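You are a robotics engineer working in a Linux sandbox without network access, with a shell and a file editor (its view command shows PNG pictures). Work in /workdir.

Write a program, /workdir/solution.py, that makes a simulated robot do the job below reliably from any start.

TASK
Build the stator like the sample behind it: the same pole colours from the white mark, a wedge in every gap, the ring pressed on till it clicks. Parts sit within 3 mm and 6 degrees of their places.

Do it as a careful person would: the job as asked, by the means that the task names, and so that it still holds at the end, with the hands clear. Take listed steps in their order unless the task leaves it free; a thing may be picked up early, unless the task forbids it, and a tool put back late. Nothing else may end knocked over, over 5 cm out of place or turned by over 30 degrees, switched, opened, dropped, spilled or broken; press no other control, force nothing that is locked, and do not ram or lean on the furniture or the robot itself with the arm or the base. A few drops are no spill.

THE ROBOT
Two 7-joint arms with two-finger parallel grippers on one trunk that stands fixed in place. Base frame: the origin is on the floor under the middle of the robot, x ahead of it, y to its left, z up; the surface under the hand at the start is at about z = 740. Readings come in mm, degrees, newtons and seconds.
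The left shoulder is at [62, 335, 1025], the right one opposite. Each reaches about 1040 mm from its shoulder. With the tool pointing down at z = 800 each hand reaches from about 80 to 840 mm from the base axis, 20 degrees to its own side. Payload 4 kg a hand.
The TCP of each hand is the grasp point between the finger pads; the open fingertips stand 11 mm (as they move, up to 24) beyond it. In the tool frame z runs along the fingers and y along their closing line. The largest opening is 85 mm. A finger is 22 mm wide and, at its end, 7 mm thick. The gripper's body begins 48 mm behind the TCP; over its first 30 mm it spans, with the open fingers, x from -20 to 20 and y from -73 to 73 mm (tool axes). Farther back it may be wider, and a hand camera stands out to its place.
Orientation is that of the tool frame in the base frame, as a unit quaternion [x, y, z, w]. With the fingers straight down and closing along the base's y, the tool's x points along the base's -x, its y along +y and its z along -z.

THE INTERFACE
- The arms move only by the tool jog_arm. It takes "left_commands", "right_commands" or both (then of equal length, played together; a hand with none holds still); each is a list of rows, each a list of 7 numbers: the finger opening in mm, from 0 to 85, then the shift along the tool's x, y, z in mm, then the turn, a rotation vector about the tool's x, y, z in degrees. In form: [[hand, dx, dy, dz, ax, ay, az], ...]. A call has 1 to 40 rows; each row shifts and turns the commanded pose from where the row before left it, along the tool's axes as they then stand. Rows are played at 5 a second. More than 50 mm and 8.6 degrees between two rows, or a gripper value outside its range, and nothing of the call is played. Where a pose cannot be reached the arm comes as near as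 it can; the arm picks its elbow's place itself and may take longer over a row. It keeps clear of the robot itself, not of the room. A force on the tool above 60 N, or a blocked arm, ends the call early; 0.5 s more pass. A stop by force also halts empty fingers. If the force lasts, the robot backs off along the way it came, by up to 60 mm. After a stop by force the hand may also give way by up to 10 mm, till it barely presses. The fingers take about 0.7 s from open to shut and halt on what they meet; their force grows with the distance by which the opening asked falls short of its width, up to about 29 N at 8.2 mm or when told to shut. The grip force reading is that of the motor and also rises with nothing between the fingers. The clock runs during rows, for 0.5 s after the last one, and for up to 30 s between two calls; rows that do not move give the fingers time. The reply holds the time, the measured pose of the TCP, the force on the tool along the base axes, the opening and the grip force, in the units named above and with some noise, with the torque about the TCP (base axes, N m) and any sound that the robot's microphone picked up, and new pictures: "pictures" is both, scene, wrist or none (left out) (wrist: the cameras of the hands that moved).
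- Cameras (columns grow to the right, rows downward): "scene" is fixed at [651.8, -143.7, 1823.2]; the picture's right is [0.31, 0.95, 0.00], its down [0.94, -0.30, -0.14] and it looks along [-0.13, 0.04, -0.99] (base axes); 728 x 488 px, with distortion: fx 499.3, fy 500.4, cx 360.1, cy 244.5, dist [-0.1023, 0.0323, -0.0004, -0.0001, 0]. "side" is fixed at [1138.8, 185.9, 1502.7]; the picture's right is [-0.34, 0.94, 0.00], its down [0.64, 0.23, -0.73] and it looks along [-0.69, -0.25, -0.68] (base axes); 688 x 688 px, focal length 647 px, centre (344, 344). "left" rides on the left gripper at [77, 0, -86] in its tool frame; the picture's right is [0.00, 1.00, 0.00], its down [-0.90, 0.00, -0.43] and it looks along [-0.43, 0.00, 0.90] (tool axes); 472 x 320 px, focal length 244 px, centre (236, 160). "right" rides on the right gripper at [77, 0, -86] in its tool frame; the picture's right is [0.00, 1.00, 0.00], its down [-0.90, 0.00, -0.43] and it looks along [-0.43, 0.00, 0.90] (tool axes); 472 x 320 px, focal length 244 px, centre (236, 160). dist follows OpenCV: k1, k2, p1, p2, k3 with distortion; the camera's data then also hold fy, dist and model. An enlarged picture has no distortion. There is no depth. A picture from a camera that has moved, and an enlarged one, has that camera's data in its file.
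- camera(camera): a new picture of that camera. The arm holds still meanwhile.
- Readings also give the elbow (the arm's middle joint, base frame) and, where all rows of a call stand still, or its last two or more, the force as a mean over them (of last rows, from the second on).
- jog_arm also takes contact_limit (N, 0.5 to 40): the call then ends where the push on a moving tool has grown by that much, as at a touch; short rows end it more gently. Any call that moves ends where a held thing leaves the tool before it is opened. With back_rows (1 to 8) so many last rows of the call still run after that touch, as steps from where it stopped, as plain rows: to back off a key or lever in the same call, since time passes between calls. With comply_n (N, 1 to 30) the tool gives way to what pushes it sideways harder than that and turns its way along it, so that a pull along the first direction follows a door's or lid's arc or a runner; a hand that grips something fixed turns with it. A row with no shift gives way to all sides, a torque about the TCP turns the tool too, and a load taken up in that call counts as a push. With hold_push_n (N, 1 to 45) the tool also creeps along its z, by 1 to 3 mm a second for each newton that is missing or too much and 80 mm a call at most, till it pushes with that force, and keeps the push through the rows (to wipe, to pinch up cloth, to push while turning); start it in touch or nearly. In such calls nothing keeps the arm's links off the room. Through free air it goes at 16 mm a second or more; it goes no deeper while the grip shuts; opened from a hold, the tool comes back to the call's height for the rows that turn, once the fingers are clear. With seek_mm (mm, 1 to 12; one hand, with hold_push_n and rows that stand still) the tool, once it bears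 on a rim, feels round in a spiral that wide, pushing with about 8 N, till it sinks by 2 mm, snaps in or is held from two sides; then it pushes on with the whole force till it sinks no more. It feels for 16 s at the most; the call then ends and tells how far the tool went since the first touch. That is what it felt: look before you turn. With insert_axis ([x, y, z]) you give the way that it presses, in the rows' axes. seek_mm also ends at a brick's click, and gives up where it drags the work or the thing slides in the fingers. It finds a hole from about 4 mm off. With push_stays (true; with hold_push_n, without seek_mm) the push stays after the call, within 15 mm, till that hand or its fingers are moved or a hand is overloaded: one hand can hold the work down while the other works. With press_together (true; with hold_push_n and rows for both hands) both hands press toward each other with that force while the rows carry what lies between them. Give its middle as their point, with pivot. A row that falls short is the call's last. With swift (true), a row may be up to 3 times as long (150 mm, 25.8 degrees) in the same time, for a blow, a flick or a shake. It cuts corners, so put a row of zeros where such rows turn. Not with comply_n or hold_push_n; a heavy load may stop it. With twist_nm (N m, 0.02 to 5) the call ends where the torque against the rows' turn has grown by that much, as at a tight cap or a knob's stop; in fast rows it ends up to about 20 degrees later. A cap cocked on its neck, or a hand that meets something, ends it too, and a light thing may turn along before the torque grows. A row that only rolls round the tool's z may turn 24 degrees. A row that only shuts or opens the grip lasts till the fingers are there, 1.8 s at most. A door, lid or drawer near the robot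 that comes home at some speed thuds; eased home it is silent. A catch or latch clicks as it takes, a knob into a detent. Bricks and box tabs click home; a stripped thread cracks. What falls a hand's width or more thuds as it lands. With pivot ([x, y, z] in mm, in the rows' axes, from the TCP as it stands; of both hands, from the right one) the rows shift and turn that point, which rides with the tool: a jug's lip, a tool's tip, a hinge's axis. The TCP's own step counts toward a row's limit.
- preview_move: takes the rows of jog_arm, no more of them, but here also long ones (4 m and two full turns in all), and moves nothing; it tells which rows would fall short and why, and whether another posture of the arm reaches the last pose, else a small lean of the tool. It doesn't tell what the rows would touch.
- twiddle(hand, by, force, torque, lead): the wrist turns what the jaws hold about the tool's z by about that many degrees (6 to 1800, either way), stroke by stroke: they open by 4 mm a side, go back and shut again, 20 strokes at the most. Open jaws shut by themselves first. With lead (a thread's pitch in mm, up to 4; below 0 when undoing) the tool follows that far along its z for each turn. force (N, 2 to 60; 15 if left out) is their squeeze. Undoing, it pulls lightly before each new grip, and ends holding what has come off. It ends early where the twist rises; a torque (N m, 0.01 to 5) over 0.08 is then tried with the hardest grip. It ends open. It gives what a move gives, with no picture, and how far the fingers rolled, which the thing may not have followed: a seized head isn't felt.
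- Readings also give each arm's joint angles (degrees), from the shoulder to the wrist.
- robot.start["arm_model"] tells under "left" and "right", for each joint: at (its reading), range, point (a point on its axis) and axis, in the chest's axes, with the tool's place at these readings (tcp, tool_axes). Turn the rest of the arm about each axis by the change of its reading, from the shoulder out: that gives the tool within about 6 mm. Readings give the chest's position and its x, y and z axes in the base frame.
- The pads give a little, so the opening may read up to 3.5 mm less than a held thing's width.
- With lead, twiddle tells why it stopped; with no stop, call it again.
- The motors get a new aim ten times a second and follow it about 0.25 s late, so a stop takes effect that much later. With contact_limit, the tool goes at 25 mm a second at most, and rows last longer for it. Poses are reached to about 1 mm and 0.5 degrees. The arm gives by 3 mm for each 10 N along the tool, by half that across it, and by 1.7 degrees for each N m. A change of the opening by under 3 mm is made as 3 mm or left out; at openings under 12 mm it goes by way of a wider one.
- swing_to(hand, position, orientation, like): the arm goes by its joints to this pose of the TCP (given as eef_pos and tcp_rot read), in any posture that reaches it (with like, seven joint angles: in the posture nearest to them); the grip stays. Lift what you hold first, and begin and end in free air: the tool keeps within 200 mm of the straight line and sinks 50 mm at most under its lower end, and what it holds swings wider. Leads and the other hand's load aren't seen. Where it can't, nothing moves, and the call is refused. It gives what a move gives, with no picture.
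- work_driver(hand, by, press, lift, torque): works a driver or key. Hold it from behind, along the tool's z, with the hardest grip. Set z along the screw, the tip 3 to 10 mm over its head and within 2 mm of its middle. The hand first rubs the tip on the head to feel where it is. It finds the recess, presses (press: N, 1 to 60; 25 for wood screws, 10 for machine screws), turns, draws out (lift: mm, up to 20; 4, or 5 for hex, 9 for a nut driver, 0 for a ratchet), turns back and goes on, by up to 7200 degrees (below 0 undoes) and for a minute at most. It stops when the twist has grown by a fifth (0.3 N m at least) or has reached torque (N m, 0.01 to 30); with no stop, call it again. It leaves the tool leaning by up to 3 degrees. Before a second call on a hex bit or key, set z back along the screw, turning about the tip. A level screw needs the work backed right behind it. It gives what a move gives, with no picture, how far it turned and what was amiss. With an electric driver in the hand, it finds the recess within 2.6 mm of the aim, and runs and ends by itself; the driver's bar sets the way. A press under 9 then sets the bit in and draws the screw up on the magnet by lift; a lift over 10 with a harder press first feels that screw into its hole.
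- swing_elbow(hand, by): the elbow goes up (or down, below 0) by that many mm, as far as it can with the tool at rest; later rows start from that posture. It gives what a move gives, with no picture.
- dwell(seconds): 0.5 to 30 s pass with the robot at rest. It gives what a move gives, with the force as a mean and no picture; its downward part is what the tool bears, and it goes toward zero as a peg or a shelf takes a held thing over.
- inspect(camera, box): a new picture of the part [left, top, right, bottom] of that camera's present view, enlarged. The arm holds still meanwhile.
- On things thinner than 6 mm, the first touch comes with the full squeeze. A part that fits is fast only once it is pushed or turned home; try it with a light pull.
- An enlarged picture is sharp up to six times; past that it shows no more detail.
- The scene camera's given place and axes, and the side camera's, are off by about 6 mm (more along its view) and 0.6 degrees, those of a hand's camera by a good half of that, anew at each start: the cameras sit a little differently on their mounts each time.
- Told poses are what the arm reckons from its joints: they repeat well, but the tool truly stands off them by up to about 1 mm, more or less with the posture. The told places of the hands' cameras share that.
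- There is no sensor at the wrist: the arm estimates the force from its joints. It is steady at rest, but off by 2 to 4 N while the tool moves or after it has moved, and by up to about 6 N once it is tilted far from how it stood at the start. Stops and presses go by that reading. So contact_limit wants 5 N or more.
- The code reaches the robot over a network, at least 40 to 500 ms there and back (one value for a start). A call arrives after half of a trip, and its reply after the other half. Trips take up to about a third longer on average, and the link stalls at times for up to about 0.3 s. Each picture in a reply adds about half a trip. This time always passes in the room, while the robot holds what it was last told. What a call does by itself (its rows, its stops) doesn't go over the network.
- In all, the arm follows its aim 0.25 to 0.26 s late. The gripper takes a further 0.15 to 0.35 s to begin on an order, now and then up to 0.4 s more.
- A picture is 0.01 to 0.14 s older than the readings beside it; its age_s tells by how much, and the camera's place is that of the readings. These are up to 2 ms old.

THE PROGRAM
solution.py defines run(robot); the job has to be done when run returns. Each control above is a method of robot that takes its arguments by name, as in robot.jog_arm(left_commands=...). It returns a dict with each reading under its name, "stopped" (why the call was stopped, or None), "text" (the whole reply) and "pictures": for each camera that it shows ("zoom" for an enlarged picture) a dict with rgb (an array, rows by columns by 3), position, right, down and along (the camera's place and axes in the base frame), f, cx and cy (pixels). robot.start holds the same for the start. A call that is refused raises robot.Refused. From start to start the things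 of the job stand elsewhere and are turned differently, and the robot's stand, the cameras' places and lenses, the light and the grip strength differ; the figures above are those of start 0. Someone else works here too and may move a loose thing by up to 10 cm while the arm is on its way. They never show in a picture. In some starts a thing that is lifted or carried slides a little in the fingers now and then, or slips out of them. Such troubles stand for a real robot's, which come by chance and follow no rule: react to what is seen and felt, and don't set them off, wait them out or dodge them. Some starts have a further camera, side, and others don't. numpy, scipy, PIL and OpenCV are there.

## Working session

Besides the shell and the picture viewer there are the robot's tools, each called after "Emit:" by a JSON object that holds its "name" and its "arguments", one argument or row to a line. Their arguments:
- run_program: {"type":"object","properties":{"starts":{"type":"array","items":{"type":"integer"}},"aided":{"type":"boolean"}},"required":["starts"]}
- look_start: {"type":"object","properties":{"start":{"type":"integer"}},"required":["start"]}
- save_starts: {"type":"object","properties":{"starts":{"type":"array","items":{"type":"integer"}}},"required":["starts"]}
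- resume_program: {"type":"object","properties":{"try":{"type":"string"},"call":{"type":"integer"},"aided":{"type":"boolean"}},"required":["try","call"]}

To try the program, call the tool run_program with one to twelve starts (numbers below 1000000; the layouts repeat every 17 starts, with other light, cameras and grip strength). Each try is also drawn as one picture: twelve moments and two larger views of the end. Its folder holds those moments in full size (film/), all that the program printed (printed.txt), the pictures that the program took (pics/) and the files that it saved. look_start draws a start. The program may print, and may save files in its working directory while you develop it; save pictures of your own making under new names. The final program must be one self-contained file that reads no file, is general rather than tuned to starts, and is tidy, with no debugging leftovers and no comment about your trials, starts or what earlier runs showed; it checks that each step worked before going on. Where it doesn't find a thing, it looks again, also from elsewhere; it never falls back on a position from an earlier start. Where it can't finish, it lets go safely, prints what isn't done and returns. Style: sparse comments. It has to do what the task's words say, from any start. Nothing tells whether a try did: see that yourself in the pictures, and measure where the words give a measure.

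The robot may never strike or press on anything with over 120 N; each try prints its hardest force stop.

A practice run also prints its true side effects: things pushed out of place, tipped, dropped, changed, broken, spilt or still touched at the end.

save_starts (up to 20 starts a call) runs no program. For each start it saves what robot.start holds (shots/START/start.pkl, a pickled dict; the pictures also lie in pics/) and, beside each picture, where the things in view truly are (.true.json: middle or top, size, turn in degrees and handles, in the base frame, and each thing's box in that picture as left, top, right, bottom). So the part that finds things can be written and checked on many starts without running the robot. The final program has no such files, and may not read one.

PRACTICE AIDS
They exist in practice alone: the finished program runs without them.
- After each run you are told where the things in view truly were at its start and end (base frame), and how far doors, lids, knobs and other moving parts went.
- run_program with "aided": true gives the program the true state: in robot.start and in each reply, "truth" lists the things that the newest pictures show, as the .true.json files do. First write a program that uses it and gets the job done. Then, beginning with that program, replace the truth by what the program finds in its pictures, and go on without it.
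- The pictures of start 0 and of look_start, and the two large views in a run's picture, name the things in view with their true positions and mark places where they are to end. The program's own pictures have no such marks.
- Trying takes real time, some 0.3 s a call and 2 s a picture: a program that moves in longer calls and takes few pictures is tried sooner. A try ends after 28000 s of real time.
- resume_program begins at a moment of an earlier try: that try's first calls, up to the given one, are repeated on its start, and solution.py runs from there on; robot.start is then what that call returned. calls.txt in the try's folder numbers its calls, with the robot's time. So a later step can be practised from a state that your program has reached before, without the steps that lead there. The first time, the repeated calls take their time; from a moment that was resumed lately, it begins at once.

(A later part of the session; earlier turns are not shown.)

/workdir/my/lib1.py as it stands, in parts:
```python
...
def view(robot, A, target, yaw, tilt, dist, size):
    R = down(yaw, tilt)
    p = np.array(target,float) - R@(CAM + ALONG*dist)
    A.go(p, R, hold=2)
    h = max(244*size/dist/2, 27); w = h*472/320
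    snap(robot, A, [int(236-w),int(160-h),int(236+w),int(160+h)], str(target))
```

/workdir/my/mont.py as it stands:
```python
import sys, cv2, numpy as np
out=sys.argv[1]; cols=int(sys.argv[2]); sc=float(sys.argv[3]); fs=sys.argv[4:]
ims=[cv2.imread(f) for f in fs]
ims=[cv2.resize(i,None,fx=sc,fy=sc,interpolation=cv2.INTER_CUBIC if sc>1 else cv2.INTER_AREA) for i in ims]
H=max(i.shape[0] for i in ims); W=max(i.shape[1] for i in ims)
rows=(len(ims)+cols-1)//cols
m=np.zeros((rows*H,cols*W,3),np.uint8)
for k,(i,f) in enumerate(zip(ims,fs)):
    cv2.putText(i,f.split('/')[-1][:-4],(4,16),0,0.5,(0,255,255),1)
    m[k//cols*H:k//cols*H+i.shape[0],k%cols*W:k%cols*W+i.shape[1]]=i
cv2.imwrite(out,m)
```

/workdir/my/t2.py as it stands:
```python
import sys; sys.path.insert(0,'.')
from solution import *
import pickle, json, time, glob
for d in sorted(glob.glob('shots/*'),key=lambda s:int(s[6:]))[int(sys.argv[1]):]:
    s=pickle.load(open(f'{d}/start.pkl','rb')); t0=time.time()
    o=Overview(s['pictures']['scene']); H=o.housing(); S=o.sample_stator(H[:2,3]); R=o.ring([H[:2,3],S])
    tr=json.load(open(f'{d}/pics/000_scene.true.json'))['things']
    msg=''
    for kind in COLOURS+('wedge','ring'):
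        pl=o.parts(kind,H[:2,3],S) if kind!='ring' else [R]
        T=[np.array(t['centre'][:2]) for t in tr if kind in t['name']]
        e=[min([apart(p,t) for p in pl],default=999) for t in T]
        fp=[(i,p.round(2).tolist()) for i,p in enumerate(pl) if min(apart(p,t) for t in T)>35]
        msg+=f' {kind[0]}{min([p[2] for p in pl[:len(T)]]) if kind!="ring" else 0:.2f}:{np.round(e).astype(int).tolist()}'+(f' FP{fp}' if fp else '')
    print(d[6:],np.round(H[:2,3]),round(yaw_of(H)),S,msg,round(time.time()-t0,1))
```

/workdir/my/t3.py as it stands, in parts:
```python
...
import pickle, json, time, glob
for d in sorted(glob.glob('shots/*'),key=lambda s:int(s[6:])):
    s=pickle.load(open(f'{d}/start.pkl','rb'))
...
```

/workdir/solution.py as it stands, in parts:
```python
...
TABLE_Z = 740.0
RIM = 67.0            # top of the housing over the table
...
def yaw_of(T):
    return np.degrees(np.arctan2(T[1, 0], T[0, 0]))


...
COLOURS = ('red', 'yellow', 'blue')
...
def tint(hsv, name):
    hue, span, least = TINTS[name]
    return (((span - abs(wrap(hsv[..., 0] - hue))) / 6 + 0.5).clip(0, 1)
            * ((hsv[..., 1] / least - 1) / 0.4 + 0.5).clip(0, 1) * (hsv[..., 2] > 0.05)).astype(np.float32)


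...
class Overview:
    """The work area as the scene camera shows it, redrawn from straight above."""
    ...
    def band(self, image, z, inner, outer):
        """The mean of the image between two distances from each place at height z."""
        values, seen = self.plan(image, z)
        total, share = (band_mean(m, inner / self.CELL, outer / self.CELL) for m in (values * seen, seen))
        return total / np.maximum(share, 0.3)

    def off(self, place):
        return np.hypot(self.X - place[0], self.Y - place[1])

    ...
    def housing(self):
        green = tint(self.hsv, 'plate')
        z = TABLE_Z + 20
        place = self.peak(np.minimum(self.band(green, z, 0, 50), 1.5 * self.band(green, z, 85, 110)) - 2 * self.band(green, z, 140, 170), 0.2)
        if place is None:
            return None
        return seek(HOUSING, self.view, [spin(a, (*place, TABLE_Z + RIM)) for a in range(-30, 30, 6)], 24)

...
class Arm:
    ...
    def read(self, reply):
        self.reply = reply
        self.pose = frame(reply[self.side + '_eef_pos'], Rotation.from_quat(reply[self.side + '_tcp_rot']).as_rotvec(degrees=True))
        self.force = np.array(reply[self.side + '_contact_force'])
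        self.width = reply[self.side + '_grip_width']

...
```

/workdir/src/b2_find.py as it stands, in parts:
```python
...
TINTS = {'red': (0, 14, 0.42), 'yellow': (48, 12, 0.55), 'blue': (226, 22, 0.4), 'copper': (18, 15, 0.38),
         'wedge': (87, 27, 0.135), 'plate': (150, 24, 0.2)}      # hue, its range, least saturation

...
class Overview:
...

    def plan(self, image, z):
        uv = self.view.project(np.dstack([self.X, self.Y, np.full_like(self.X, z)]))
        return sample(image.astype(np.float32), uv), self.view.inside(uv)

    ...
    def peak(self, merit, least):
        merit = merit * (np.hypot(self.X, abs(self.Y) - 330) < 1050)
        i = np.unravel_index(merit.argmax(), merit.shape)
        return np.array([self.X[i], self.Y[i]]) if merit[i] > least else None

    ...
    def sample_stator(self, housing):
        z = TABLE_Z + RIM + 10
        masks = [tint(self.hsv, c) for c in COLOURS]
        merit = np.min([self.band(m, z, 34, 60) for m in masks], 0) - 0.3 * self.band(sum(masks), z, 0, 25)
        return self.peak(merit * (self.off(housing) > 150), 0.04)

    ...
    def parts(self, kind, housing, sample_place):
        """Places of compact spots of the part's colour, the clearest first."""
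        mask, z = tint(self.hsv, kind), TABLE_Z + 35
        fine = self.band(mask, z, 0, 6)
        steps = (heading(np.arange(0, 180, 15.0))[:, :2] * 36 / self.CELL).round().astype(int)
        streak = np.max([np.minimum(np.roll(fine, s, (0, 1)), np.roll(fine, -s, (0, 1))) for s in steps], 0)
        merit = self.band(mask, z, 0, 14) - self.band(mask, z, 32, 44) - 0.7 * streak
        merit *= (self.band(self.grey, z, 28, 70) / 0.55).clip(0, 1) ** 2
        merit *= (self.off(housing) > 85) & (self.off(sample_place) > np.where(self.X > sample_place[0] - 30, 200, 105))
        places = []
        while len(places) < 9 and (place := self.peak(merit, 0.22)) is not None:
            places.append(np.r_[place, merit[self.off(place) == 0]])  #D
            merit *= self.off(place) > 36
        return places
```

```bash
cd /workdir; export OMP_NUM_THREADS=1; sed -i "s/key=lambda s:int(s\[6:\])):/key=lambda s:int(s[6:]))[int(sys.argv[1]):]:/" my/t2.py; python my/t2.py 17 | cut -c1-260
```

```text
17 [ 552. -150.] 0 [775. -65.]  r0.98:[24, 20] y0.74:[14, 22] b0.63:[21, 21] w0.83:[22, 22, 26, 25, 21, 27] FP[(6, [255.0, 425.0, 0.55])] r0.00:[21] 2.0
18 [ 654. -180.] 0 [ 917.5 -165. ]  r0.98:[15, 9] y0.89:[9, 15] b0.58:[29, 20] w0.84:[7, 11, 10, 9, 7, 11] FP[(6, [407.5, -102.5, 0.42])] r0.00:[12] 2.1
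19 [555.  -6.] 0 [837.5 150. ]  r1.00:[14, 15] y0.70:[13, 13] b0.88:[10, 22] w0.88:[27, 22, 21, 20, 21, 22] r0.00:[20] 2.0
20 [642. -67.] 0 [922.5  67.5]  r0.99:[20, 11] y0.93:[11, 15] b0.97:[22, 22] w0.91:[11, 10, 14, 8, 10, 14] FP[(6, [487.5, 565.0, 0.28])] r0.00:[8] 2.2
21 [ 657. -110.] 0 [880.   67.5]  r0.95:[10, 4] y0.87:[5, 9] b0.74:[5, 6] w0.79:[17, 16, 25, 18, 18, 16] FP[(6, [555.0, 507.5, 0.32])] r0.00:[10] 2.1
22 [ 612. -120.] 0 [850.  45.]  r0.97:[8, 10] y0.92:[5, 4] b0.50:[16, 12] w0.89:[14, 19, 17, 20, 16, 21] r0.00:[10] 2.0Traceback (most recent call last):
  File "/workdir/my/t2.py", line 6, in <module>
    o=Overview(s['pictures']['scene']); H=o.housing(); S=o.sample_stator(H[:2,3]); R=o.ring([H[:2,3],S])
                                                                                     ~~~~~~^^^^^^^^^^^^^
  File "/workdir/solution.py", line 577, in ring
    merit *= self.off(place) > 130
             ~~~~~~~~^^^^^^^
  File "/workdir/solution.py", line 551, in off
    return np.hypot(self.X - place[0], self.Y - place[1])
                             ~~~~~^^^
TypeError: 'NoneType' object is not subscriptable
```

```bash
cd /workdir; export OMP_NUM_THREADS=1; python my/mont.py my/a.png 2 0.8 shots/23/pics/000_scene.png shots/6/pics/000_scene.png shots/24/pics/000_scene.png shots/25/pics/000_scene.png; for n in 6 23 24 25; do python -c "
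import json;d=json.load(open('shots/$n/pics/000_scene.json'));print({k:d[k] for k in d if k in('position','f','along')})
print([(t['name'],t['centre']) for t in json.load(open('shots/$n/pics/000_scene.true.json'))['things']][:4])"; done
```

```text
{'position': [739.2, -219.1, 1801.8], 'along': [-0.193, 0.2161, -0.9571], 'f': 539.3}
[('red pole', [583.0, 205.0, 773.0]), ('coil wedge', [416.0, -137.0, 766.0]), ('yellow pole', [389.0, 114.0, 773.0]), ('coil wedge', [412.0, -232.0, 766.0])]
{'position': [273.4, -250.1, 1775.1], 'along': [0.1461, 0.2373, -0.9604], 'f': 430.7}
[('red pole', [583.0, 205.0, 773.0]), ('coil wedge', [416.0, -137.0, 766.0]), ('yellow pole', [389.0, 114.0, 773.0]), ('coil wedge', [412.0, -232.0, 766.0])]
{'position': [779.2, -82.9, 1813.9], 'along': [-0.2178, 0.1248, -0.968], 'f': 490.0}
[('red pole', [690.0, 261.0, 773.0]), ('coil wedge', [482.0, -185.0, 766.0]), ('yellow pole', [562.0, 126.0, 773.0]), ('coil wedge', [535.0, -228.0, 766.0])]
{'position': [758.6, -108.1, 1796.7], 'along': [-0.1994, 0.0972, -0.9751], 'f': 504.3}
[('red pole', [674.0, 134.0, 773.0]), ('coil wedge', [477.0, -192.0, 766.0]), ('yellow pole', [392.0, 27.0, 773.0]), ('coil wedge', [397.0, -249.0, 766.0])]
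```

View /workdir/my/a.png

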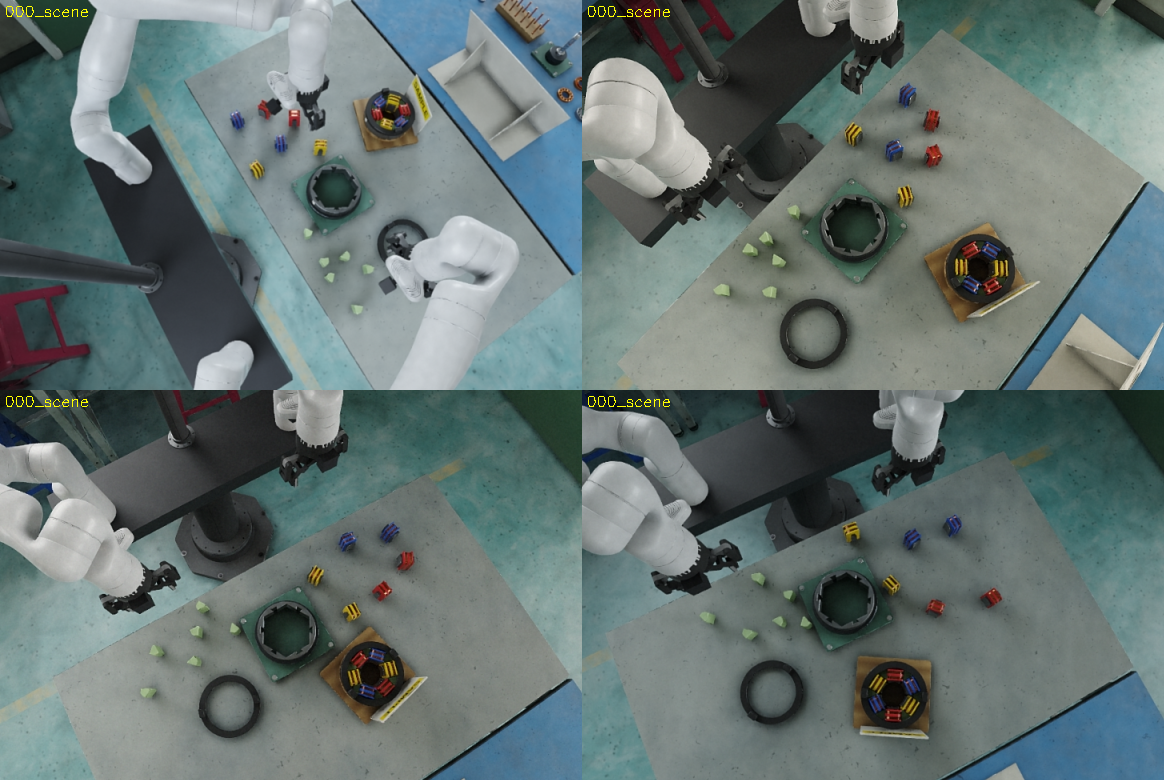

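```bash
cd /workdir; export OMP_NUM_THREADS=1; cat > my/t4.py <<'E'
import sys; sys.path.insert(0,'.')
from solution import *
import pickle
for n in range(34):
    s=pickle.load(open(f'shots/{n}/start.pkl','rb'))
    o=Overview(s['pictures']['scene']); H=o.housing()
    z = TABLE_Z + RIM + 10
    masks = [tint(o.hsv, c) for c in COLOURS]
    b=np.array([o.band(m, z, 34, 60) for m in masks]); inner=o.band(sum(masks), z, 0, 25)
    merit=b.min(0)-0.3*inner
    i=np.unravel_index(merit.argmax(),merit.shape)
    far=merit*(o.off((o.X[i],o.Y[i]))>100)
    j=np.unravel_index(far.argmax(),far.shape)
    print(n,H[:2,3].round(),round(yaw_of(H)),o.X[i],o.Y[i],b[:,i[0],i[1]].round(2),inner[i].round(2),merit[i].round(3),'2nd',far[j].round(3),o.X[j],o.Y[j], np.round(s['pictures']['scene']['position']),round(s['pictures']['scene']['f']))
    if n==23:
        cv2.imwrite('my/a.png',cv2.resize(np.hstack([o.view.rgb[80:230,400:580,::-1],(np.dstack([masks[2],masks[1],masks[0]])*255).astype(np.uint8)[80:230,400:580]]),None,fx=3,fy=3))
E
python my/t4.py
```

```text
0 [ 551. -168.] 0 775.0 -80.0 [0.26 0.2  0.13] 0.03 0.119 2nd 0.019 847.5 -150.0 [ 652. -144. 1823.] 499
1 [ 648. -172.] 0 910.0 -152.5 [0.26 0.29 0.18] 0.01 0.18 2nd 0.019 972.5 -232.5 [ 749. -290. 1837.] 433
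2 [566. -37.] 0 845.0 107.5 [0.25 0.27 0.2 ] 0.09 0.17 2nd 0.018 877.5 12.5 [ 521. -126. 1824.] 441
3 [662. -63.] 0 945.0 72.5 [0.25 0.3  0.21] 0.15 0.164 2nd 0.051 1037.5 32.5 [ 573.  -67. 1830.] 355
4 [ 668. -120.] 0 890.0 60.0 [0.24 0.21 0.17] 0.04 0.153 2nd 0.021 792.5 82.5 [ 879. -193. 1775.] 533
5 [ 606. -117.] 0 845.0 40.0 [0.25 0.27 0.18] 0.05 0.167 2nd 0.062 622.5 82.5 [ 583. -249. 1791.] 439
6 [556. -74.] 0 845.0 40.0 [0.25 0.21 0.15] 0.0 0.147 2nd 0.035 570.0 115.0 [ 739. -219. 1802.] 539
7 [649. -22.] 0 850.0 107.5 [0.26 0.22 0.17] 0.0 0.171 2nd 0.035 755.0 140.0 [ 688.   17. 1829.] 509
8 [557. -68.] 0 822.5 -52.5 [0.26 0.23 0.12] 0.01 0.121 2nd 0.0 900.0 -117.5 [1008.  -96. 2081.] 597
9 [596. -70.] 0 862.5 2.5 [0.24 0.22 0.2 ] 0.02 0.197 2nd 0.02 957.5 -30.0 [ 667.   42. 1892.] 446
10 [667. -24.] 0 935.0 125.0 [0.25 0.26 0.21] 0.0 0.208 2nd 0.027 732.5 210.0 [ 988. -150. 2112.] 597
11 [662. -74.] 0 915.0 -35.0 [0.27 0.22 0.17] 0.06 0.155 2nd 0.052 960.0 -125.0 [ 679.   56. 1794.] 439
12 [540. -28.] 0 785.0 30.0 [0.25 0.28 0.2 ] 0.02 0.19 2nd 0.067 622.5 232.5 [ 727.  382. 2061.] 588
13 [654. -16.] 0 900.0 65.0 [0.27 0.22 0.16] 0.04 0.148 2nd 0.043 982.5 7.5 [ 633.   74. 1810.] 440
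14 [ 662. -132.] 0 855.0 2.5 [0.25 0.26 0.2 ] 0.01 0.199 2nd 0.0 755.0 17.5 [1038. -103. 2106.] 597
15 [654. -70.] 0 920.0 27.5 [0.26 0.25 0.14] 0.0 0.138 2nd 0.046 690.0 137.5 [ 844.   35. 1817.] 411
16 [554.  30.] 0 790.0 27.5 [0.25 0.23 0.17] 0.05 0.158 2nd 0.002 632.5 227.5 [ 848. -133. 1750.] 536
17 [ 552. -150.] 0 775.0 -65.0 [0.27 0.25 0.21] 0.08 0.183 2nd 0.057 857.5 -122.5 [ 418.  -40. 1826.] 498
18 [ 654. -180.] 0 917.5 -165.0 [0.26 0.26 0.14] 0.02 0.129 2nd 0.023 987.5 -237.5 [ 614. -343. 1838.] 430
19 [555.  -6.] 0 837.5 150.0 [0.27 0.21 0.17] 0.02 0.161 2nd 0.047 860.0 52.5 [ 668.  250. 1790.] 410
20 [642. -67.] 0 922.5 67.5 [0.26 0.29 0.2 ] 0.01 0.2 2nd 0.008 1032.5 30.0 [ 950. -195. 2148.] 597
21 [ 657. -110.] 0 880.0 67.5 [0.23 0.22 0.15] 0.0 0.153 2nd 0.023 782.5 92.5 [ 930. -138. 1760.] 517
22 [ 612. -120.] 0 850.0 45.0 [0.24 0.27 0.13] 0.02 0.124 2nd 0.041 600.0 87.5 [ 761.   67. 1759.] 393
23 [550. -64.] 0 545.0 122.5 [0.04 0.03 0.04] 0.0 0.035 2nd 0.033 877.5 -35.0 [ 273. -250. 1775.] 431
24 [653. -16.] 0 860.0 112.5 [0.25 0.22 0.13] 0.01 0.127 2nd 0.038 765.0 155.0 [ 779.  -83. 1814.] 490
25 [559. -83.] 0 822.5 -80.0 [0.25 0.22 0.15] 0.02 0.146 2nd 0.001 742.5 -17.5 [ 759. -108. 1797.] 504
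26 [596. -78.] 0 870.0 -10.0 [0.25 0.23 0.16] 0.0 0.156 2nd 0.001 760.0 -25.0 [ 896.  -34. 1864.] 510
27 [652. -20.] 0 920.0 130.0 [0.26 0.26 0.16] 0.0 0.164 2nd 0.023 720.0 215.0 [ 860.   73. 1783.] 387
28 [662. -58.] 0 912.5 -22.5 [0.26 0.27 0.18] 0.11 0.151 2nd 0.018 945.0 -117.5 [ 843.  137. 1754.] 419
29 [544.  -8.] 0 790.0 47.5 [0.25 0.23 0.21] 0.03 0.201 2nd 0.062 627.5 255.0 [ 637.  293. 1731.] 434
30 [662. -15.] 0 915.0 60.0 [0.25 0.26 0.14] 0.01 0.135 2nd 0.005 677.5 250.0 [ 853.   16. 1778.] 418
31 [ 650. -128.] 0 837.5 15.0 [0.25 0.22 0.13] 0.04 0.123 2nd 0.004 745.0 77.5 [ 930.  185. 2101.] 571
32 [646. -68.] 0 907.5 27.5 [0.25 0.28 0.25] 0.02 0.24 2nd 0.052 685.0 142.5 [ 827.  218. 1788.] 403
33 [557.  24.] 0 790.0 20.0 [0.25 0.22 0.16] 0.01 0.155 2nd 0.005 812.5 -77.5 [ 617.  -68. 1817.] 500
```

View /workdir/my/a.png

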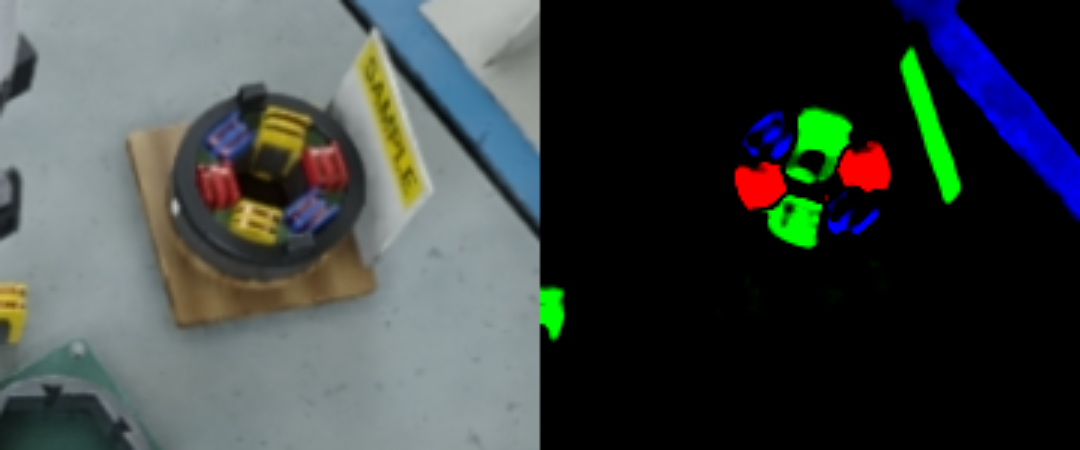

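```bash
cd /workdir; export OMP_NUM_THREADS=1; python - <<'E'
s=open('src/b2_find.py').read()
s=s.replace("""'wedge': (87, 27, 0.135), 'plate': (150, 24, 0.2)}      # hue, its range, least saturation""",
"""'wedge': (87, 27, 0.135), 'plate': (150, 24, 0.2), 'far blue': (250, 36, 0.24)}      # hue, range, least saturation""")
s=s.replace("""        masks = [tint(self.hsv, c) for c in COLOURS]
        merit = np.min([self.band(m, z, 34, 60) for m in masks], 0) - 0.3 * self.band(sum(masks), z, 0, 25)
        return self.peak(merit * (self.off(housing) > 150), 0.04)""","""        masks = [self.colour(c) for c in COLOURS]
        merit = np.sort([self.band(m, z, 34, 60) for m in masks], 0)[:2].sum(0) - 0.3 * self.band(sum(masks), z, 0, 25)
        return self.peak(merit * (self.off(housing) > 150), 0.2)""")
s=s.replace("""    def plan(self, image, z):""","""    def colour(self, kind):
        return tint(self.hsv, 'far blue' if kind == 'blue' else kind)

    def plan(self, image, z):""")
s=s.replace("mask, z = tint(self.hsv, kind), TABLE_Z + 35","mask, z = self.colour(kind), TABLE_Z + 35")
open('src/b2_find.py','w').write(s)
E
cat src/{a_geom,b_vision,b2_find,c_arm,dbg}.py > solution.py
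python my/t2.py 0 | cut -c1-220
```

```text
0 [ 551. -168.] 0 [777.5 -85. ]  r0.97:[13, 13] y0.59:[4, 4] b0.81:[15, 8] w0.85:[61, 8, 9, 16, 6, 6] r0.00:[8] 2.4
1 [ 648. -172.] 0 [ 910.  -152.5]  r1.00:[12, 4] y0.99:[6, 7] b0.97:[9, 13] w0.85:[5, 2, 4, 2, 6, 5] r0.00:[5] 2.0
2 [566. -37.] 0 [845. 110.]  r0.99:[18, 20] y0.87:[26, 18] b0.40:[8, 29] w0.89:[19, 20, 20, 24, 23, 20] FP[(6, [322.5, 70.0, 0.38]), (7, [315.0, 495.0, 0.26])] r0.00:[25] 2.1
3 [662. -63.] 0 [945.  70.]  r1.00:[11, 18] y0.96:[13, 14] b1.00:[11, 7] w0.66:[10, 11, 12, 13, 13, 10] r0.00:[12] 2.0
4 [ 668. -120.] 0 [885.  60.]  r0.92:[7, 17] y0.77:[17, 12] b0.86:[12, 13] w0.85:[18, 16, 19, 21, 22, 15] FP[(6, [540.0, 492.5, 0.4])] r0.00:[12] 1.9
5 [ 606. -117.] 0 [845.  40.]  r0.99:[3, 8] y0.78:[7, 5] b0.98:[4, 4] w0.75:[4, 8, 5, 8, 7, 7] FP[(2, [370.0, -25.0, 0.8]), (7, [362.5, -197.5, 0.23])] r0.00:[4] 1.9
6 [556. -74.] 0 [840.  45.]  r0.96:[5, 8] y0.82:[12, 14] b0.84:[14, 14] w0.74:[9, 12, 11, 12, 5, 9] FP[(6, [405.0, 532.5, 0.34])] r0.00:[4] 2.0
7 [649. -22.] 0 [850. 105.]  r1.00:[8, 2] y0.73:[4, 12] b0.87:[8, 7] w0.91:[5, 4, 8, 3, 9, 7] FP[(6, [422.5, 422.5, 0.43]), (7, [440.0, 480.0, 0.35]), (8, [425.0, -17.5, 0.26])] r0.00:[9] 2.2
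8 [557. -68.] 0 [825. -60.]  r1.00:[6, 14] y0.92:[9, 11] b0.93:[14, 5] w0.95:[9, 11, 11, 9, 6, 11] r0.00:[11] 1.9
9 [596. -70.] 0 [867.5  -2.5]  r0.99:[11, 5] y0.76:[9, 7] b1.00:[12, 12] w0.83:[11, 10, 11, 9, 14, 8] FP[(6, [380.0, 127.5, 0.5]), (7, [377.5, 412.5, 0.41])] r0.00:[8] 2.1
10 [667. -24.] 0 [935. 125.]  r0.98:[9, 16] y0.89:[13, 10] b0.92:[8, 7] FP[(2, [542.5, 240.0, 0.29])] w0.96:[22, 22, 16, 24, 17, 18] FP[(6, [532.5, 595.0, 0.4])] r0.00:[15] 1.9
11 [662. -74.] 0 [910.  -42.5]  r0.99:[3, 4] y0.64:[13, 10] b1.00:[5, 11] w0.95:[12, 12, 7, 11, 7, 6] FP[(6, [442.5, 132.5, 0.64]), (7, [437.5, 7.5, 0.45]), (8, [442.5, 382.5, 0.43])] r0.00:[10] 2.1
12 [540. -28.] 0 [785.   27.5]  r0.98:[22, 17] y0.97:[18, 18] b0.92:[20, 15] w0.94:[10, 9, 14, 11, 10, 17] r0.00:[12] 2.0
13 [654. -16.] 0 [900.   62.5]  r0.95:[7, 8] y0.73:[11, 4] b0.99:[9, 4] w0.97:[11, 6, 11, 10, 15, 9] FP[(6, [415.0, 482.5, 0.64]), (7, [410.0, 197.5, 0.29]), (8, [402.5, 77.5, 0.26])] r0.00:[7] 2.2
14 [ 662. -132.] 0 [852.5   7.5]  r1.00:[11, 12] y0.94:[22, 10] b0.92:[16, 10] FP[(2, [527.5, 117.5, 0.36])] w0.97:[17, 17, 16, 17, 19, 12] FP[(6, [535.0, 487.5, 0.45])] r0.00:[13] 2.1
15 [654. -70.] 0 [917.5  27.5]  r1.00:[5, 3] y0.84:[8, 4] b1.00:[6, 4] w0.88:[5, 9, 2, 9, 8, 1] r0.00:[2] 2.1
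16 [554.  30.] 0 [790.   32.5]  r0.97:[11, 11] y0.92:[11, 4] b0.85:[6, 10] w0.90:[10, 10, 9, 8, 11, 11] r0.00:[7] 2.2
17 [ 552. -150.] 0 [775. -65.]  r0.98:[24, 20] y0.74:[14, 22] b0.97:[21, 19] w0.83:[22, 22, 26, 25, 21, 27] FP[(6, [255.0, 425.0, 0.55])] r0.00:[21] 2.6
18 [ 654. -180.] 0 [ 917.5 -165. ]  r0.98:[15, 9] y0.89:[9, 15] b0.76:[15, 12] w0.84:[7, 11, 10, 9, 7, 11] FP[(6, [407.5, -102.5, 0.42])] r0.00:[12] 2.8
19 [555.  -6.] 0 [835. 145.]  r1.00:[14, 15] y0.70:[13, 13] b1.00:[15, 12] w0.88:[27, 22, 21, 20, 21, 22] r0.00:[20] 2.8
20 [642. -67.] 0 [925.  65.]  r0.99:[20, 11] y0.93:[11, 15] b0.93:[18, 20] w0.91:[11, 10, 14, 8, 10, 14] FP[(6, [487.5, 565.0, 0.28])] r0.00:[8] 2.5
21 [ 657. -110.] 0 [872.5  67.5]  r0.95:[10, 4] y0.87:[5, 9] b0.90:[8, 3] w0.79:[17, 16, 25, 18, 18, 16] FP[(6, [555.0, 507.5, 0.32])] r0.00:[10] 2.0
22 [ 612. -120.] 0 [852.5  42.5]  r0.97:[8, 10] y0.92:[5, 4] b0.99:[9, 7] w0.89:[14, 19, 17, 20, 16, 21] r0.00:[10] 2.1Traceback (most recent call last):
  File "/workdir/my/t2.py", line 12, in <module>
    e=[min([apart(p,t) for p in pl],default=999) for t in T]
            ~~~~~^^^^^
  File "/workdir/solution.py", line 87, in apart
    return np.hypot(a[0] - b[0], a[1] - b[1])
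                    ~^^^
TypeError: 'NoneType' object is not subscriptable
```

```bash
cd /workdir; export OMP_NUM_THREADS=1; sed -i "s/if kind!='ring' else \[R\]/if kind!='ring' else [R if R is not None else np.zeros(2)]/" my/t2.py; python my/t2.py 23 | cut -c1-200; sed -n 1,60p runs/005_start0/printed.txt | cut -c1-260; cat runs/005_start0/calls.txt | head -12 | cut -c1-200
```

```text
23 [550. -64.] 0 [840.  50.]  r0.84:[9, 15] y0.99:[2, 10] b0.96:[9, 8] w0.73:[5, 5, 8, 8, 10, 9] r0.00:[724] FP[(0, [0.0, 0.0])] 2.6
24 [653. -16.] 0 [857.5 112.5]  r0.98:[12, 6] y0.80:[6, 9] b0.89:[4, 10] w0.90:[4, 6, 6, 8, 10, 6] r0.00:[6] 2.6
25 [559. -83.] 0 [820. -75.]  r1.00:[14, 13] y0.82:[9, 16] b0.96:[13, 20] w0.94:[13, 14, 11, 15, 10, 14] FP[(6, [412.5, 532.5, 0.24])] r0.00:[11] 2.3
26 [596. -78.] 0 [870.   -7.5]  r1.00:[13, 12] y0.81:[8, 12] b0.92:[12, 19] w0.92:[13, 10, 6, 10, 9, 8] FP[(6, [482.5, 540.0, 0.29])] r0.00:[12] 2.3
27 [652. -20.] 0 [920. 130.]  r1.00:[5, 3] y0.96:[3, 6] b0.97:[6, 7] w0.95:[2, 5, 9, 4, 7, 6] FP[(6, [515.0, 610.0, 0.3])] r0.00:[3] 2.0
28 [662. -58.] 0 [912.5 -27.5]  r1.00:[13, 16] y0.83:[13, 11] b0.88:[15, 17] w0.84:[26, 30, 24, 18, 22, 27] FP[(6, [737.5, 40.0, 0.29]), (7, [520.0, 555.0, 0.28])] r0.00:[21] 2.2
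29 [544.  -8.] 0 [790.  45.]  r0.98:[15, 19] y0.75:[22, 15] b0.83:[12, 11] w0.94:[23, 20, 31, 22, 28, 24] r0.00:[24] 2.3
30 [662. -15.] 0 [912.5  62.5]  r1.00:[7, 9] y0.97:[10, 12] b0.98:[14, 9] w0.94:[20, 15, 17, 13, 13, 13] r0.00:[13] 2.1
31 [ 650. -128.] 0 [840.  15.]  r0.98:[8, 12] y0.79:[16, 5] b1.00:[18, 14] w0.94:[6, 10, 5, 14, 9, 3] r0.00:[9] 2.0
32 [646. -68.] 0 [907.5  25. ]  r0.99:[8, 9] y0.98:[10, 10] b0.90:[12, 16] w0.81:[10, 12, 14, 9, 12, 14] FP[(6, [492.5, -697.5, 0.25])] r0.00:[11] 2.5
33 [557.  24.] 0 [787.5  22.5]  r0.99:[5, 3] y0.67:[11, 12] b0.89:[15, 14] w0.78:[7, 6, 1, 6, 4, 8] r0.00:[5] 2.5
table [506.06, -13.51, 740.17, -0.01, 0.01, 59.54] 0.9767441749572754
at [0.15, 0.14, 0.27, 0.18, -0.17, -0.2]
25.2 28.5 [-1.8 -1.3  1. ]
25.2 [ 0.6  0.9 -2.2] ['left_mean force: [0.91, 0.16, 0.27]', 'right_mean force: [0.5, 0.32, -2.04]']
   goto 0 0 75 True [0.15, -0.01, 74.9, -0.24, -0.08, 0.03] [-0.6 -0.3 -3. ] None ['left_mean force: [0.91, 0.02, 0.23]', 'right_mean force: [0.12, -1.37, -1.57]']
hover hold [0.12, 0.34, 0.19, -0.1, -0.04, 0.17] 0.86 H [0.05, 0.04, -0.13, 0.01, 0.01, 0.0] 0.92 pole in seat [0.27, 0.33, 75.09, -0.34, -0.12, 0.2] F [-0.6 -0.3 -3. ] 25.2
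   goto 0 0 58 True [-0.23, 0.5, 58.2, 0.14, -0.12, -0.2] [ 1.2 -0.4 -2.3] None ['left_mean force: [1.0, 0.04, 0.12]', 'right_mean force: [1.04, -0.2, -2.38]']
hover hold [0.51, 0.68, 0.49, -0.19, -0.06, -0.06] 0.9 H [-0.06, 0.09, 0.08, 0.01, 0.0, -0.01] 0.92 pole in seat [0.17, 0.84, 58.5, 0.05, -0.14, -0.43] F [ 1.2 -0.4 -2.3] 25.2
   goto 0 0 58 True [-0.3, -0.74, 57.4, 0.21, 0.35, 0.13] [-1.3 -1.7 -3.2] None ['left_mean force: [1.01, 0.04, 0.12]', 'right_mean force: [-1.17, -1.74, -3.19]']
   goto 0 0 58 True [0.46, 0.24, 58.5, 0.05, -0.14, 0.13] [-1.4 -2.8 -2.4] None ['left_mean force: [0.98, 0.06, 0.12]', 'right_mean force: [-1.48, -2.82, -2.38]']
   goto -1.5 0 44 True [-2.05, -0.37, 43.89, -0.03, -0.06, 0.13] [ 0.7 -0.1 -2.1] None ['left_mean force: [0.97, 0.06, 0.15]', 'right_mean force: [0.55, -0.26, -2.09]']
in hold [0.66, 0.67, 0.57, -0.28, 0.05, 0.06] 0.78 H [0.02, 0.25, -0.11, 0.0, -0.01, -0.02] 0.91 pole in seat [-1.9, -0.38, 43.97, -0.12, 0.05, 0.25] F [ 0.7 -0.1 -2.1] 25.2
   goto 0 0 44 True [-0.29, 0.31, 43.87, -0.12, 0.05, -0.32] [ 0.  -0.4 -2.1] None ['left_mean force: [0.95, 0.03, 0.13]', 'right_mean force: [0.01, -0.51, -1.99]']
   goto 0 0 30 True [0.31, 0.53, 30.38, -0.04, -0.03, 0.41] [0.8 0.1 0.8] None ['left_mean force: [0.93, 0.0, 0.17]', 'right_mean force: [0.9, 0.5, 0.5]']
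try hold [0.81, 0.65, 0.85, -0.7, -0.12, -0.02] 0.82 H [0.06, 0.13, -0.07, 0.0, -0.0, -0.0] 0.92 pole in seat [0.23, -0.93, 43.85, -0.7, 0.04, 0.18] F [ 0.6 -0.5 -4.4] 25.2
   goto 0 0.7 44 True [0.07, 1.66, 43.77, 0.11, -0.29, -0.15] [ 0.4 -1.9 -2.1] None ['left_mean force: [0.98, -0.01, 0.29]', 'right_mean force: [-0.4, -1.31, -2.06]']
   goto 0 0.7 30 True [-0.38, 1.28, 29.57, 0.19, 0.12, 0.01] [ 1.1  1.3 -1.7] None ['left_mean force: [0.99, -0.01, 0.36]', 'right_mean force: [1.29, 0.35, -1.82]']
try hold [0.62, 0.56, 0.95, -0.84, -0.13, -0.04] 0.84 H [-0.12, 0.19, 0.09, 0.0, 0.0, -0.03] 0.9 pole in seat [-0.46, 0.87, 44.27, -0.11, 0.11, -0.17] F [-1.2 -0.8 -3.7] 25.2
   goto 0 1.4 44 True [-0.56, 0.87, 44.17, -0.11, 0.11, -0.17] [-1.2 -0.8 -3.7] None ['left_mean force: [0.9, -0.04, 0.26]', 'right_mean force: [-1.21, -0.9, -3.7]']
   goto 0 1.4 30 True [0.24, 1.43, 29.58, 0.38, -0.05, 0.4] [-0.8  1.2 -1.4] None ['left_mean force: [0.89, -0.02, 0.31]', 'right_mean force: [-0.76, 0.98, -1.47]']
try hold [0.7, 0.67, 0.99, -0.9, -0.18, -0.14] 0.86 H [0.03, 0.12, -0.06, 0.0, -0.0, -0.01] 0.92 pole in seat [0.32, 2.14, 44.22, 0.32, -0.1, 0.3] F [-1.3  0.  -2.1] 25.2
   goto 0 2.1 44 True [0.11, 1.48, 44.2, -0.17, 0.07, -0.19] [ 1.9 -1.5 -1.6] None ['left_mean force: [0.91, -0.02, 0.28]', 'right_mean force: [1.75, -1.46, -1.53]']
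   goto 0 2.1 30 True [0.21, 1.78, 29.7, -0.17, 0.07, -0.19] [-2.1  0.2 -2.2] None ['left_mean force: [0.88, 0.02, 0.28]', 'right_mean force: [-2.1, 0.21, -2.22]']
try hold [0.79, 0.68, 1.15, -0.95, -0.15, -0.18] 0.85 H [0.14, 0.1, -0.0, 0.0, -0.01, -0.03] 0.91 pole in seat [0.5, 1.68, 44.37, -0.22, 0.1, -0.23] F [ 1.1 -0.6 -1.2] 25.2
   goto 0 2.8 44 True [-0.09, 3.54, 43.98, 0.27, -0.07, 0.17] [ 0.3 -2.1 -1.8] None ['left_mean force: [0.87, 0.02, 0.29]', 'right_mean force: [0.3, -2.15, -1.8]']
   goto 0 2.8 30 True [0.52, 1.48, 29.97, -0.3, -0.15, 0.01] [-1.3 -3.3  0.6] None ['left_mean force: [0.85, 0.01, 0.28]', 'right_mean force: [-1.08, -3.04, 0.53]']
try hold [0.51, 0.51, 1.14, -0.76, -0.21, -0.31] 0.88 H [-0.0, 0.01, 0.16, 0.0, 0.0, -0.02] 0.91 pole in seat [-0.13, 1.95, 44.46, 0.21, -0.37, 0.04] F [ 0.2 -0.5 -5.2] 25.2
   goto -1 0 44 True [-0.76, 0.2, 43.74, -0.19, -0.13, 0.04] [ 0.8 -0.1 -3.5] None ['left_mean force: [0.76, 0.19, 0.17]', 'right_mean force: [0.8, -0.21, -3.52]']
   goto -1 0 30 True [-0.59, 1.06, 29.66, 0.38, 0.12, 0.2] [ 2.5  0.2 -0.5] None ['left_mean force: [0.76, 0.19, 0.16]', 'right_mean force: [2.57, 0.21, -0.51]']
try hold [0.86, 0.86, 1.12, -0.63, -0.26, -0.37] 0.86 H [0.11, 0.02, -0.07, 0.0, -0.01, -0.02] 0.91 pole in seat [-0.96, -0.42, 44.04, 0.18, 0.23, 0.06] F [ 0.9 -1.2 -2.3] 25.2
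   goto -2 0 44 True [-2.0, -0.05, 44.14, 0.01, -0.25, -0.5] [-0.5 -2.4 -1.8] None ['left_mean force: [0.76, 0.21, 0.11]', 'right_mean force: [-0.27, -1.99, -2.13]']
   goto -2 0 30 True [-0.43, 1.38, 30.54, 0.18, -0.1, 0.14] [ 2.7 -0.8  0.1] None ['left_mean force: [0.79, 0.24, 0.1]', 'right_mean force: [2.79, -0.82, -0.02]']
try hold [0.65, 1.06, 1.14, -0.56, -0.39, -0.29] 0.88 H [-0.07, 0.09, -0.04, 0.0, -0.0, -0.02] 0.9 pole in seat [-2.28, 0.24, 42.55, -0.07, 0.09, 0.14] F [ 0.2 -0.7 -1.9] 25.2
   goto -3 0 44 True [-2.68, 0.26, 43.75, 0.09, 0.09, 0.14] [-0.3 -2.  -2.3] None ['left_mean force: [0.53, 0.2, -0.02]', 'right_mean force: [-0.55, -1.68, -2.3]']
   goto -3 0 30 False [-1.52, 1.31, 40.57, 0.5, -0.47, 0.22] [ 0.4  0.6 -1.1] stopped in row 6 (right hand): the force on the tool changed by as much as was asked; the commanded pose now lies on the row's line, as far along as the tool got ["stopped in row 6 (
try hold [-0.06, 1.1, 1.22, -0.22, -0.63, -0.17] 0.89 H [-0.04, 0.27, 0.01, 0.0, -0.01, -0.03] 0.91 pole in seat [-2.46, 0.51, 43.54, 0.51, -0.38, 0.26] F [ 1.3 -0.5 -0.5] 25.2
   goto 0 0 44 True [-1.19, -0.17, 44.22, -0.22, 0.02, -0.14] [ 0.5 -0.9 -2.5] None ['left_mean force: [0.49, 0.08, -0.08]', 'right_mean force: [0.94, -0.86, -2.32]']
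   goto 0 0 -4 False [-0.89, 1.46, 3.03, 0.1, 0.02, -0.06] [-0.9 -0.4 -1.7] stopped in row 14 (right hand): the force on the tool changed by as much as was asked; the commanded pose now lies on the row's line, as far along as the tool got ["stopped in row 14 (
down hold [0.24, 0.17, 1.06, 0.39, 0.03, -0.15] 0.76 H [0.1, 0.31, 0.23, 0.01, 0.0, -0.04] 0.82 pole in seat [-0.6, 0.53, 2.87, 0.71, 0.68, -0.04] F [-0.9 -0.4 -1.7] 25.2
35.7 [ 1.3 -0.7  1.2]
seated [0.01, 0.44, 0.79, -0.43, -0.05, -0.07] 0.9313482046127319
1 5.5 s jog_arm
2 8.2 s jog_arm
3 8.5 s inspect
4 10.5 s jog_arm
5 12.6 s jog_arm
6 14.8 s jog_arm
7 17.5 s jog_arm
8 17.7 s inspect
9 19.4 s jog_arm
10 19.6 s inspect
11 21.1 s jog_arm
12 22.4 s jog_arm
```

```bash
cd /workdir; python -c "
import pickle;s=pickle.load(open('shots/0/start.pkl','rb'))
for k in ('left','right'):
    for a,b in s['arm_model'][k].items(): print(k,a,b)
print(s.keys())
"; grep -h -i "short\|reach" runs/00[2-4]_start0/printed.txt | cut -c1-420 | sort | uniq -c | sort -rn | head -12
```

```text
left at [16.74, 21.28, -22.36, 71.11, 7.96, 89.2, 142.24]
left range [[-175.0, 175.0], [-126.0, 126.0], [-175.0, 175.0], [2.0, 145.0], [-175.0, 175.0], [-117.0, 117.0], [-175.0, 175.0]]
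left point [[60.0, 330.0, -128.4], [61.6, 335.1, 0.0], [136.5, 319.3, 196.0], [205.8, 292.3, 392.9], [366.5, 159.4, 390.5], [450.0, 94.3, 388.8], [449.7, 94.4, 221.4]]
left axis [[0.0, 0.0, -1.0], [0.2881, 0.9576, 0.0], [0.3476, -0.1046, 0.9318], [0.6058, 0.7836, -0.1381], [0.7897, -0.6133, -0.016], [0.6134, 0.7898, 0.0004], [-0.0013, 0.0015, -1.0]]
left slides [False, False, False, False, False, False, False]
left tcp [449.5, 94.7, 79.3]
left tool_axes [[-1.0, 0.0014, 0.0013], [0.0014, 1.0, 0.0015], [-0.0013, 0.0015, -1.0]]
right at [-40.75, 33.66, -84.49, 80.62, 33.59, 94.72, 140.47]
right range [[-175.0, 175.0], [-126.0, 126.0], [-175.0, 175.0], [2.0, 145.0], [-175.0, 175.0], [-117.0, 117.0], [-175.0, 175.0]]
right point [[60.0, -330.0, -128.4], [56.5, -334.1, 0.0], [140.7, -415.0, 175.1], [225.4, -487.2, 353.7], [382.1, -351.3, 374.6], [463.5, -284.0, 383.4], [463.5, -283.7, 215.9]]
right axis [[0.0, 0.0, 1.0], [0.6528, 0.7576, 0.0], [-0.4199, 0.3618, -0.8323], [-0.565, 0.6135, 0.5517], [-0.7692, -0.6335, -0.0832], [-0.6358, 0.7719, 0.0004], [-0.0004, -0.0009, 1.0]]
right slides [False, False, False, False, False, False, False]
right tcp [463.5, -283.6, 73.9]
right tool_axes [[-1.0, 0.0009, -0.0004], [0.0009, 1.0, 0.0009], [0.0004, 0.0009, -1.0]]
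dict_keys(['stopped', 'text', 'time_s', 'left_eef_pos', 'left_tcp_rot', 'left_contact_force', 'left_moment', 'left_grip_width', 'left_grip_force', 'left_joint angles', 'left_elbow', 'right_eef_pos', 'right_tcp_rot', 'right_contact_force', 'right_moment', 'right_grip_width', 'right_grip_force', 'right_joint angles', 'right_elbow', 'chest position', 'chest axes', 'pictures', 'arm_model'])
      1 {'stopped': None, 'text': 'right hand would fall short: row 1, 2, 3, 4 (row 1: joint 4, 7 at its end (1 is at the shoulder); short by 33.0 mm and 0.0 degrees; no clear posture reaches the last pose from here; it does with the tool turned by [3.0, -15.0, 0.0] degrees about the base axes)', 'right hand would fall short': 'row 1, 2, 3, 4 (row 1: joint 4, 7 at its end (1 is at the shoulder); short by 33.0 mm and 0.0 degr
      1 {'stopped': None, 'text': 'every row is in reach', 'every row is in reach': '', 'truth': [{'name': 'red pole', 'centre': [645.0, 89.0, 773.0], 'size': [38.0, 37.0, 66.0], 'yaw': -60.0, 'tilt': 0, 'foot_top_z': [740.0, 806.0]}, {'name': 'coil wedge', 'centre': [383.0, -382.0, 766.0], 'size': [26.0, 25.0, 52.0], 'yaw': -93.0, 'tilt': 0, 'foot_top_z': [740.0, 792.0]}, {'name': 'yellow pole', 'centre': [415.0, -97.0, 773
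      1 short [693, -388, 755] 0 0 None
      1 short [693, -388, 755] -180 0 None
      1 short [667, -453, 760] -90 0 None
      1 short [545, -163, 795] 0 -20 None
      1 short [545, -163, 795] -60 -20 None
      1 short [496, -476, 772] -90 25 None
      1 short [470, -163, 785] 0 -35 None
      1 left hand out of reach, approached as far as the arm can: row 6 (row 6: joint 4 at its end (1 is at the shoulder); short by 34.0 mm and 0.0 degrees)
```

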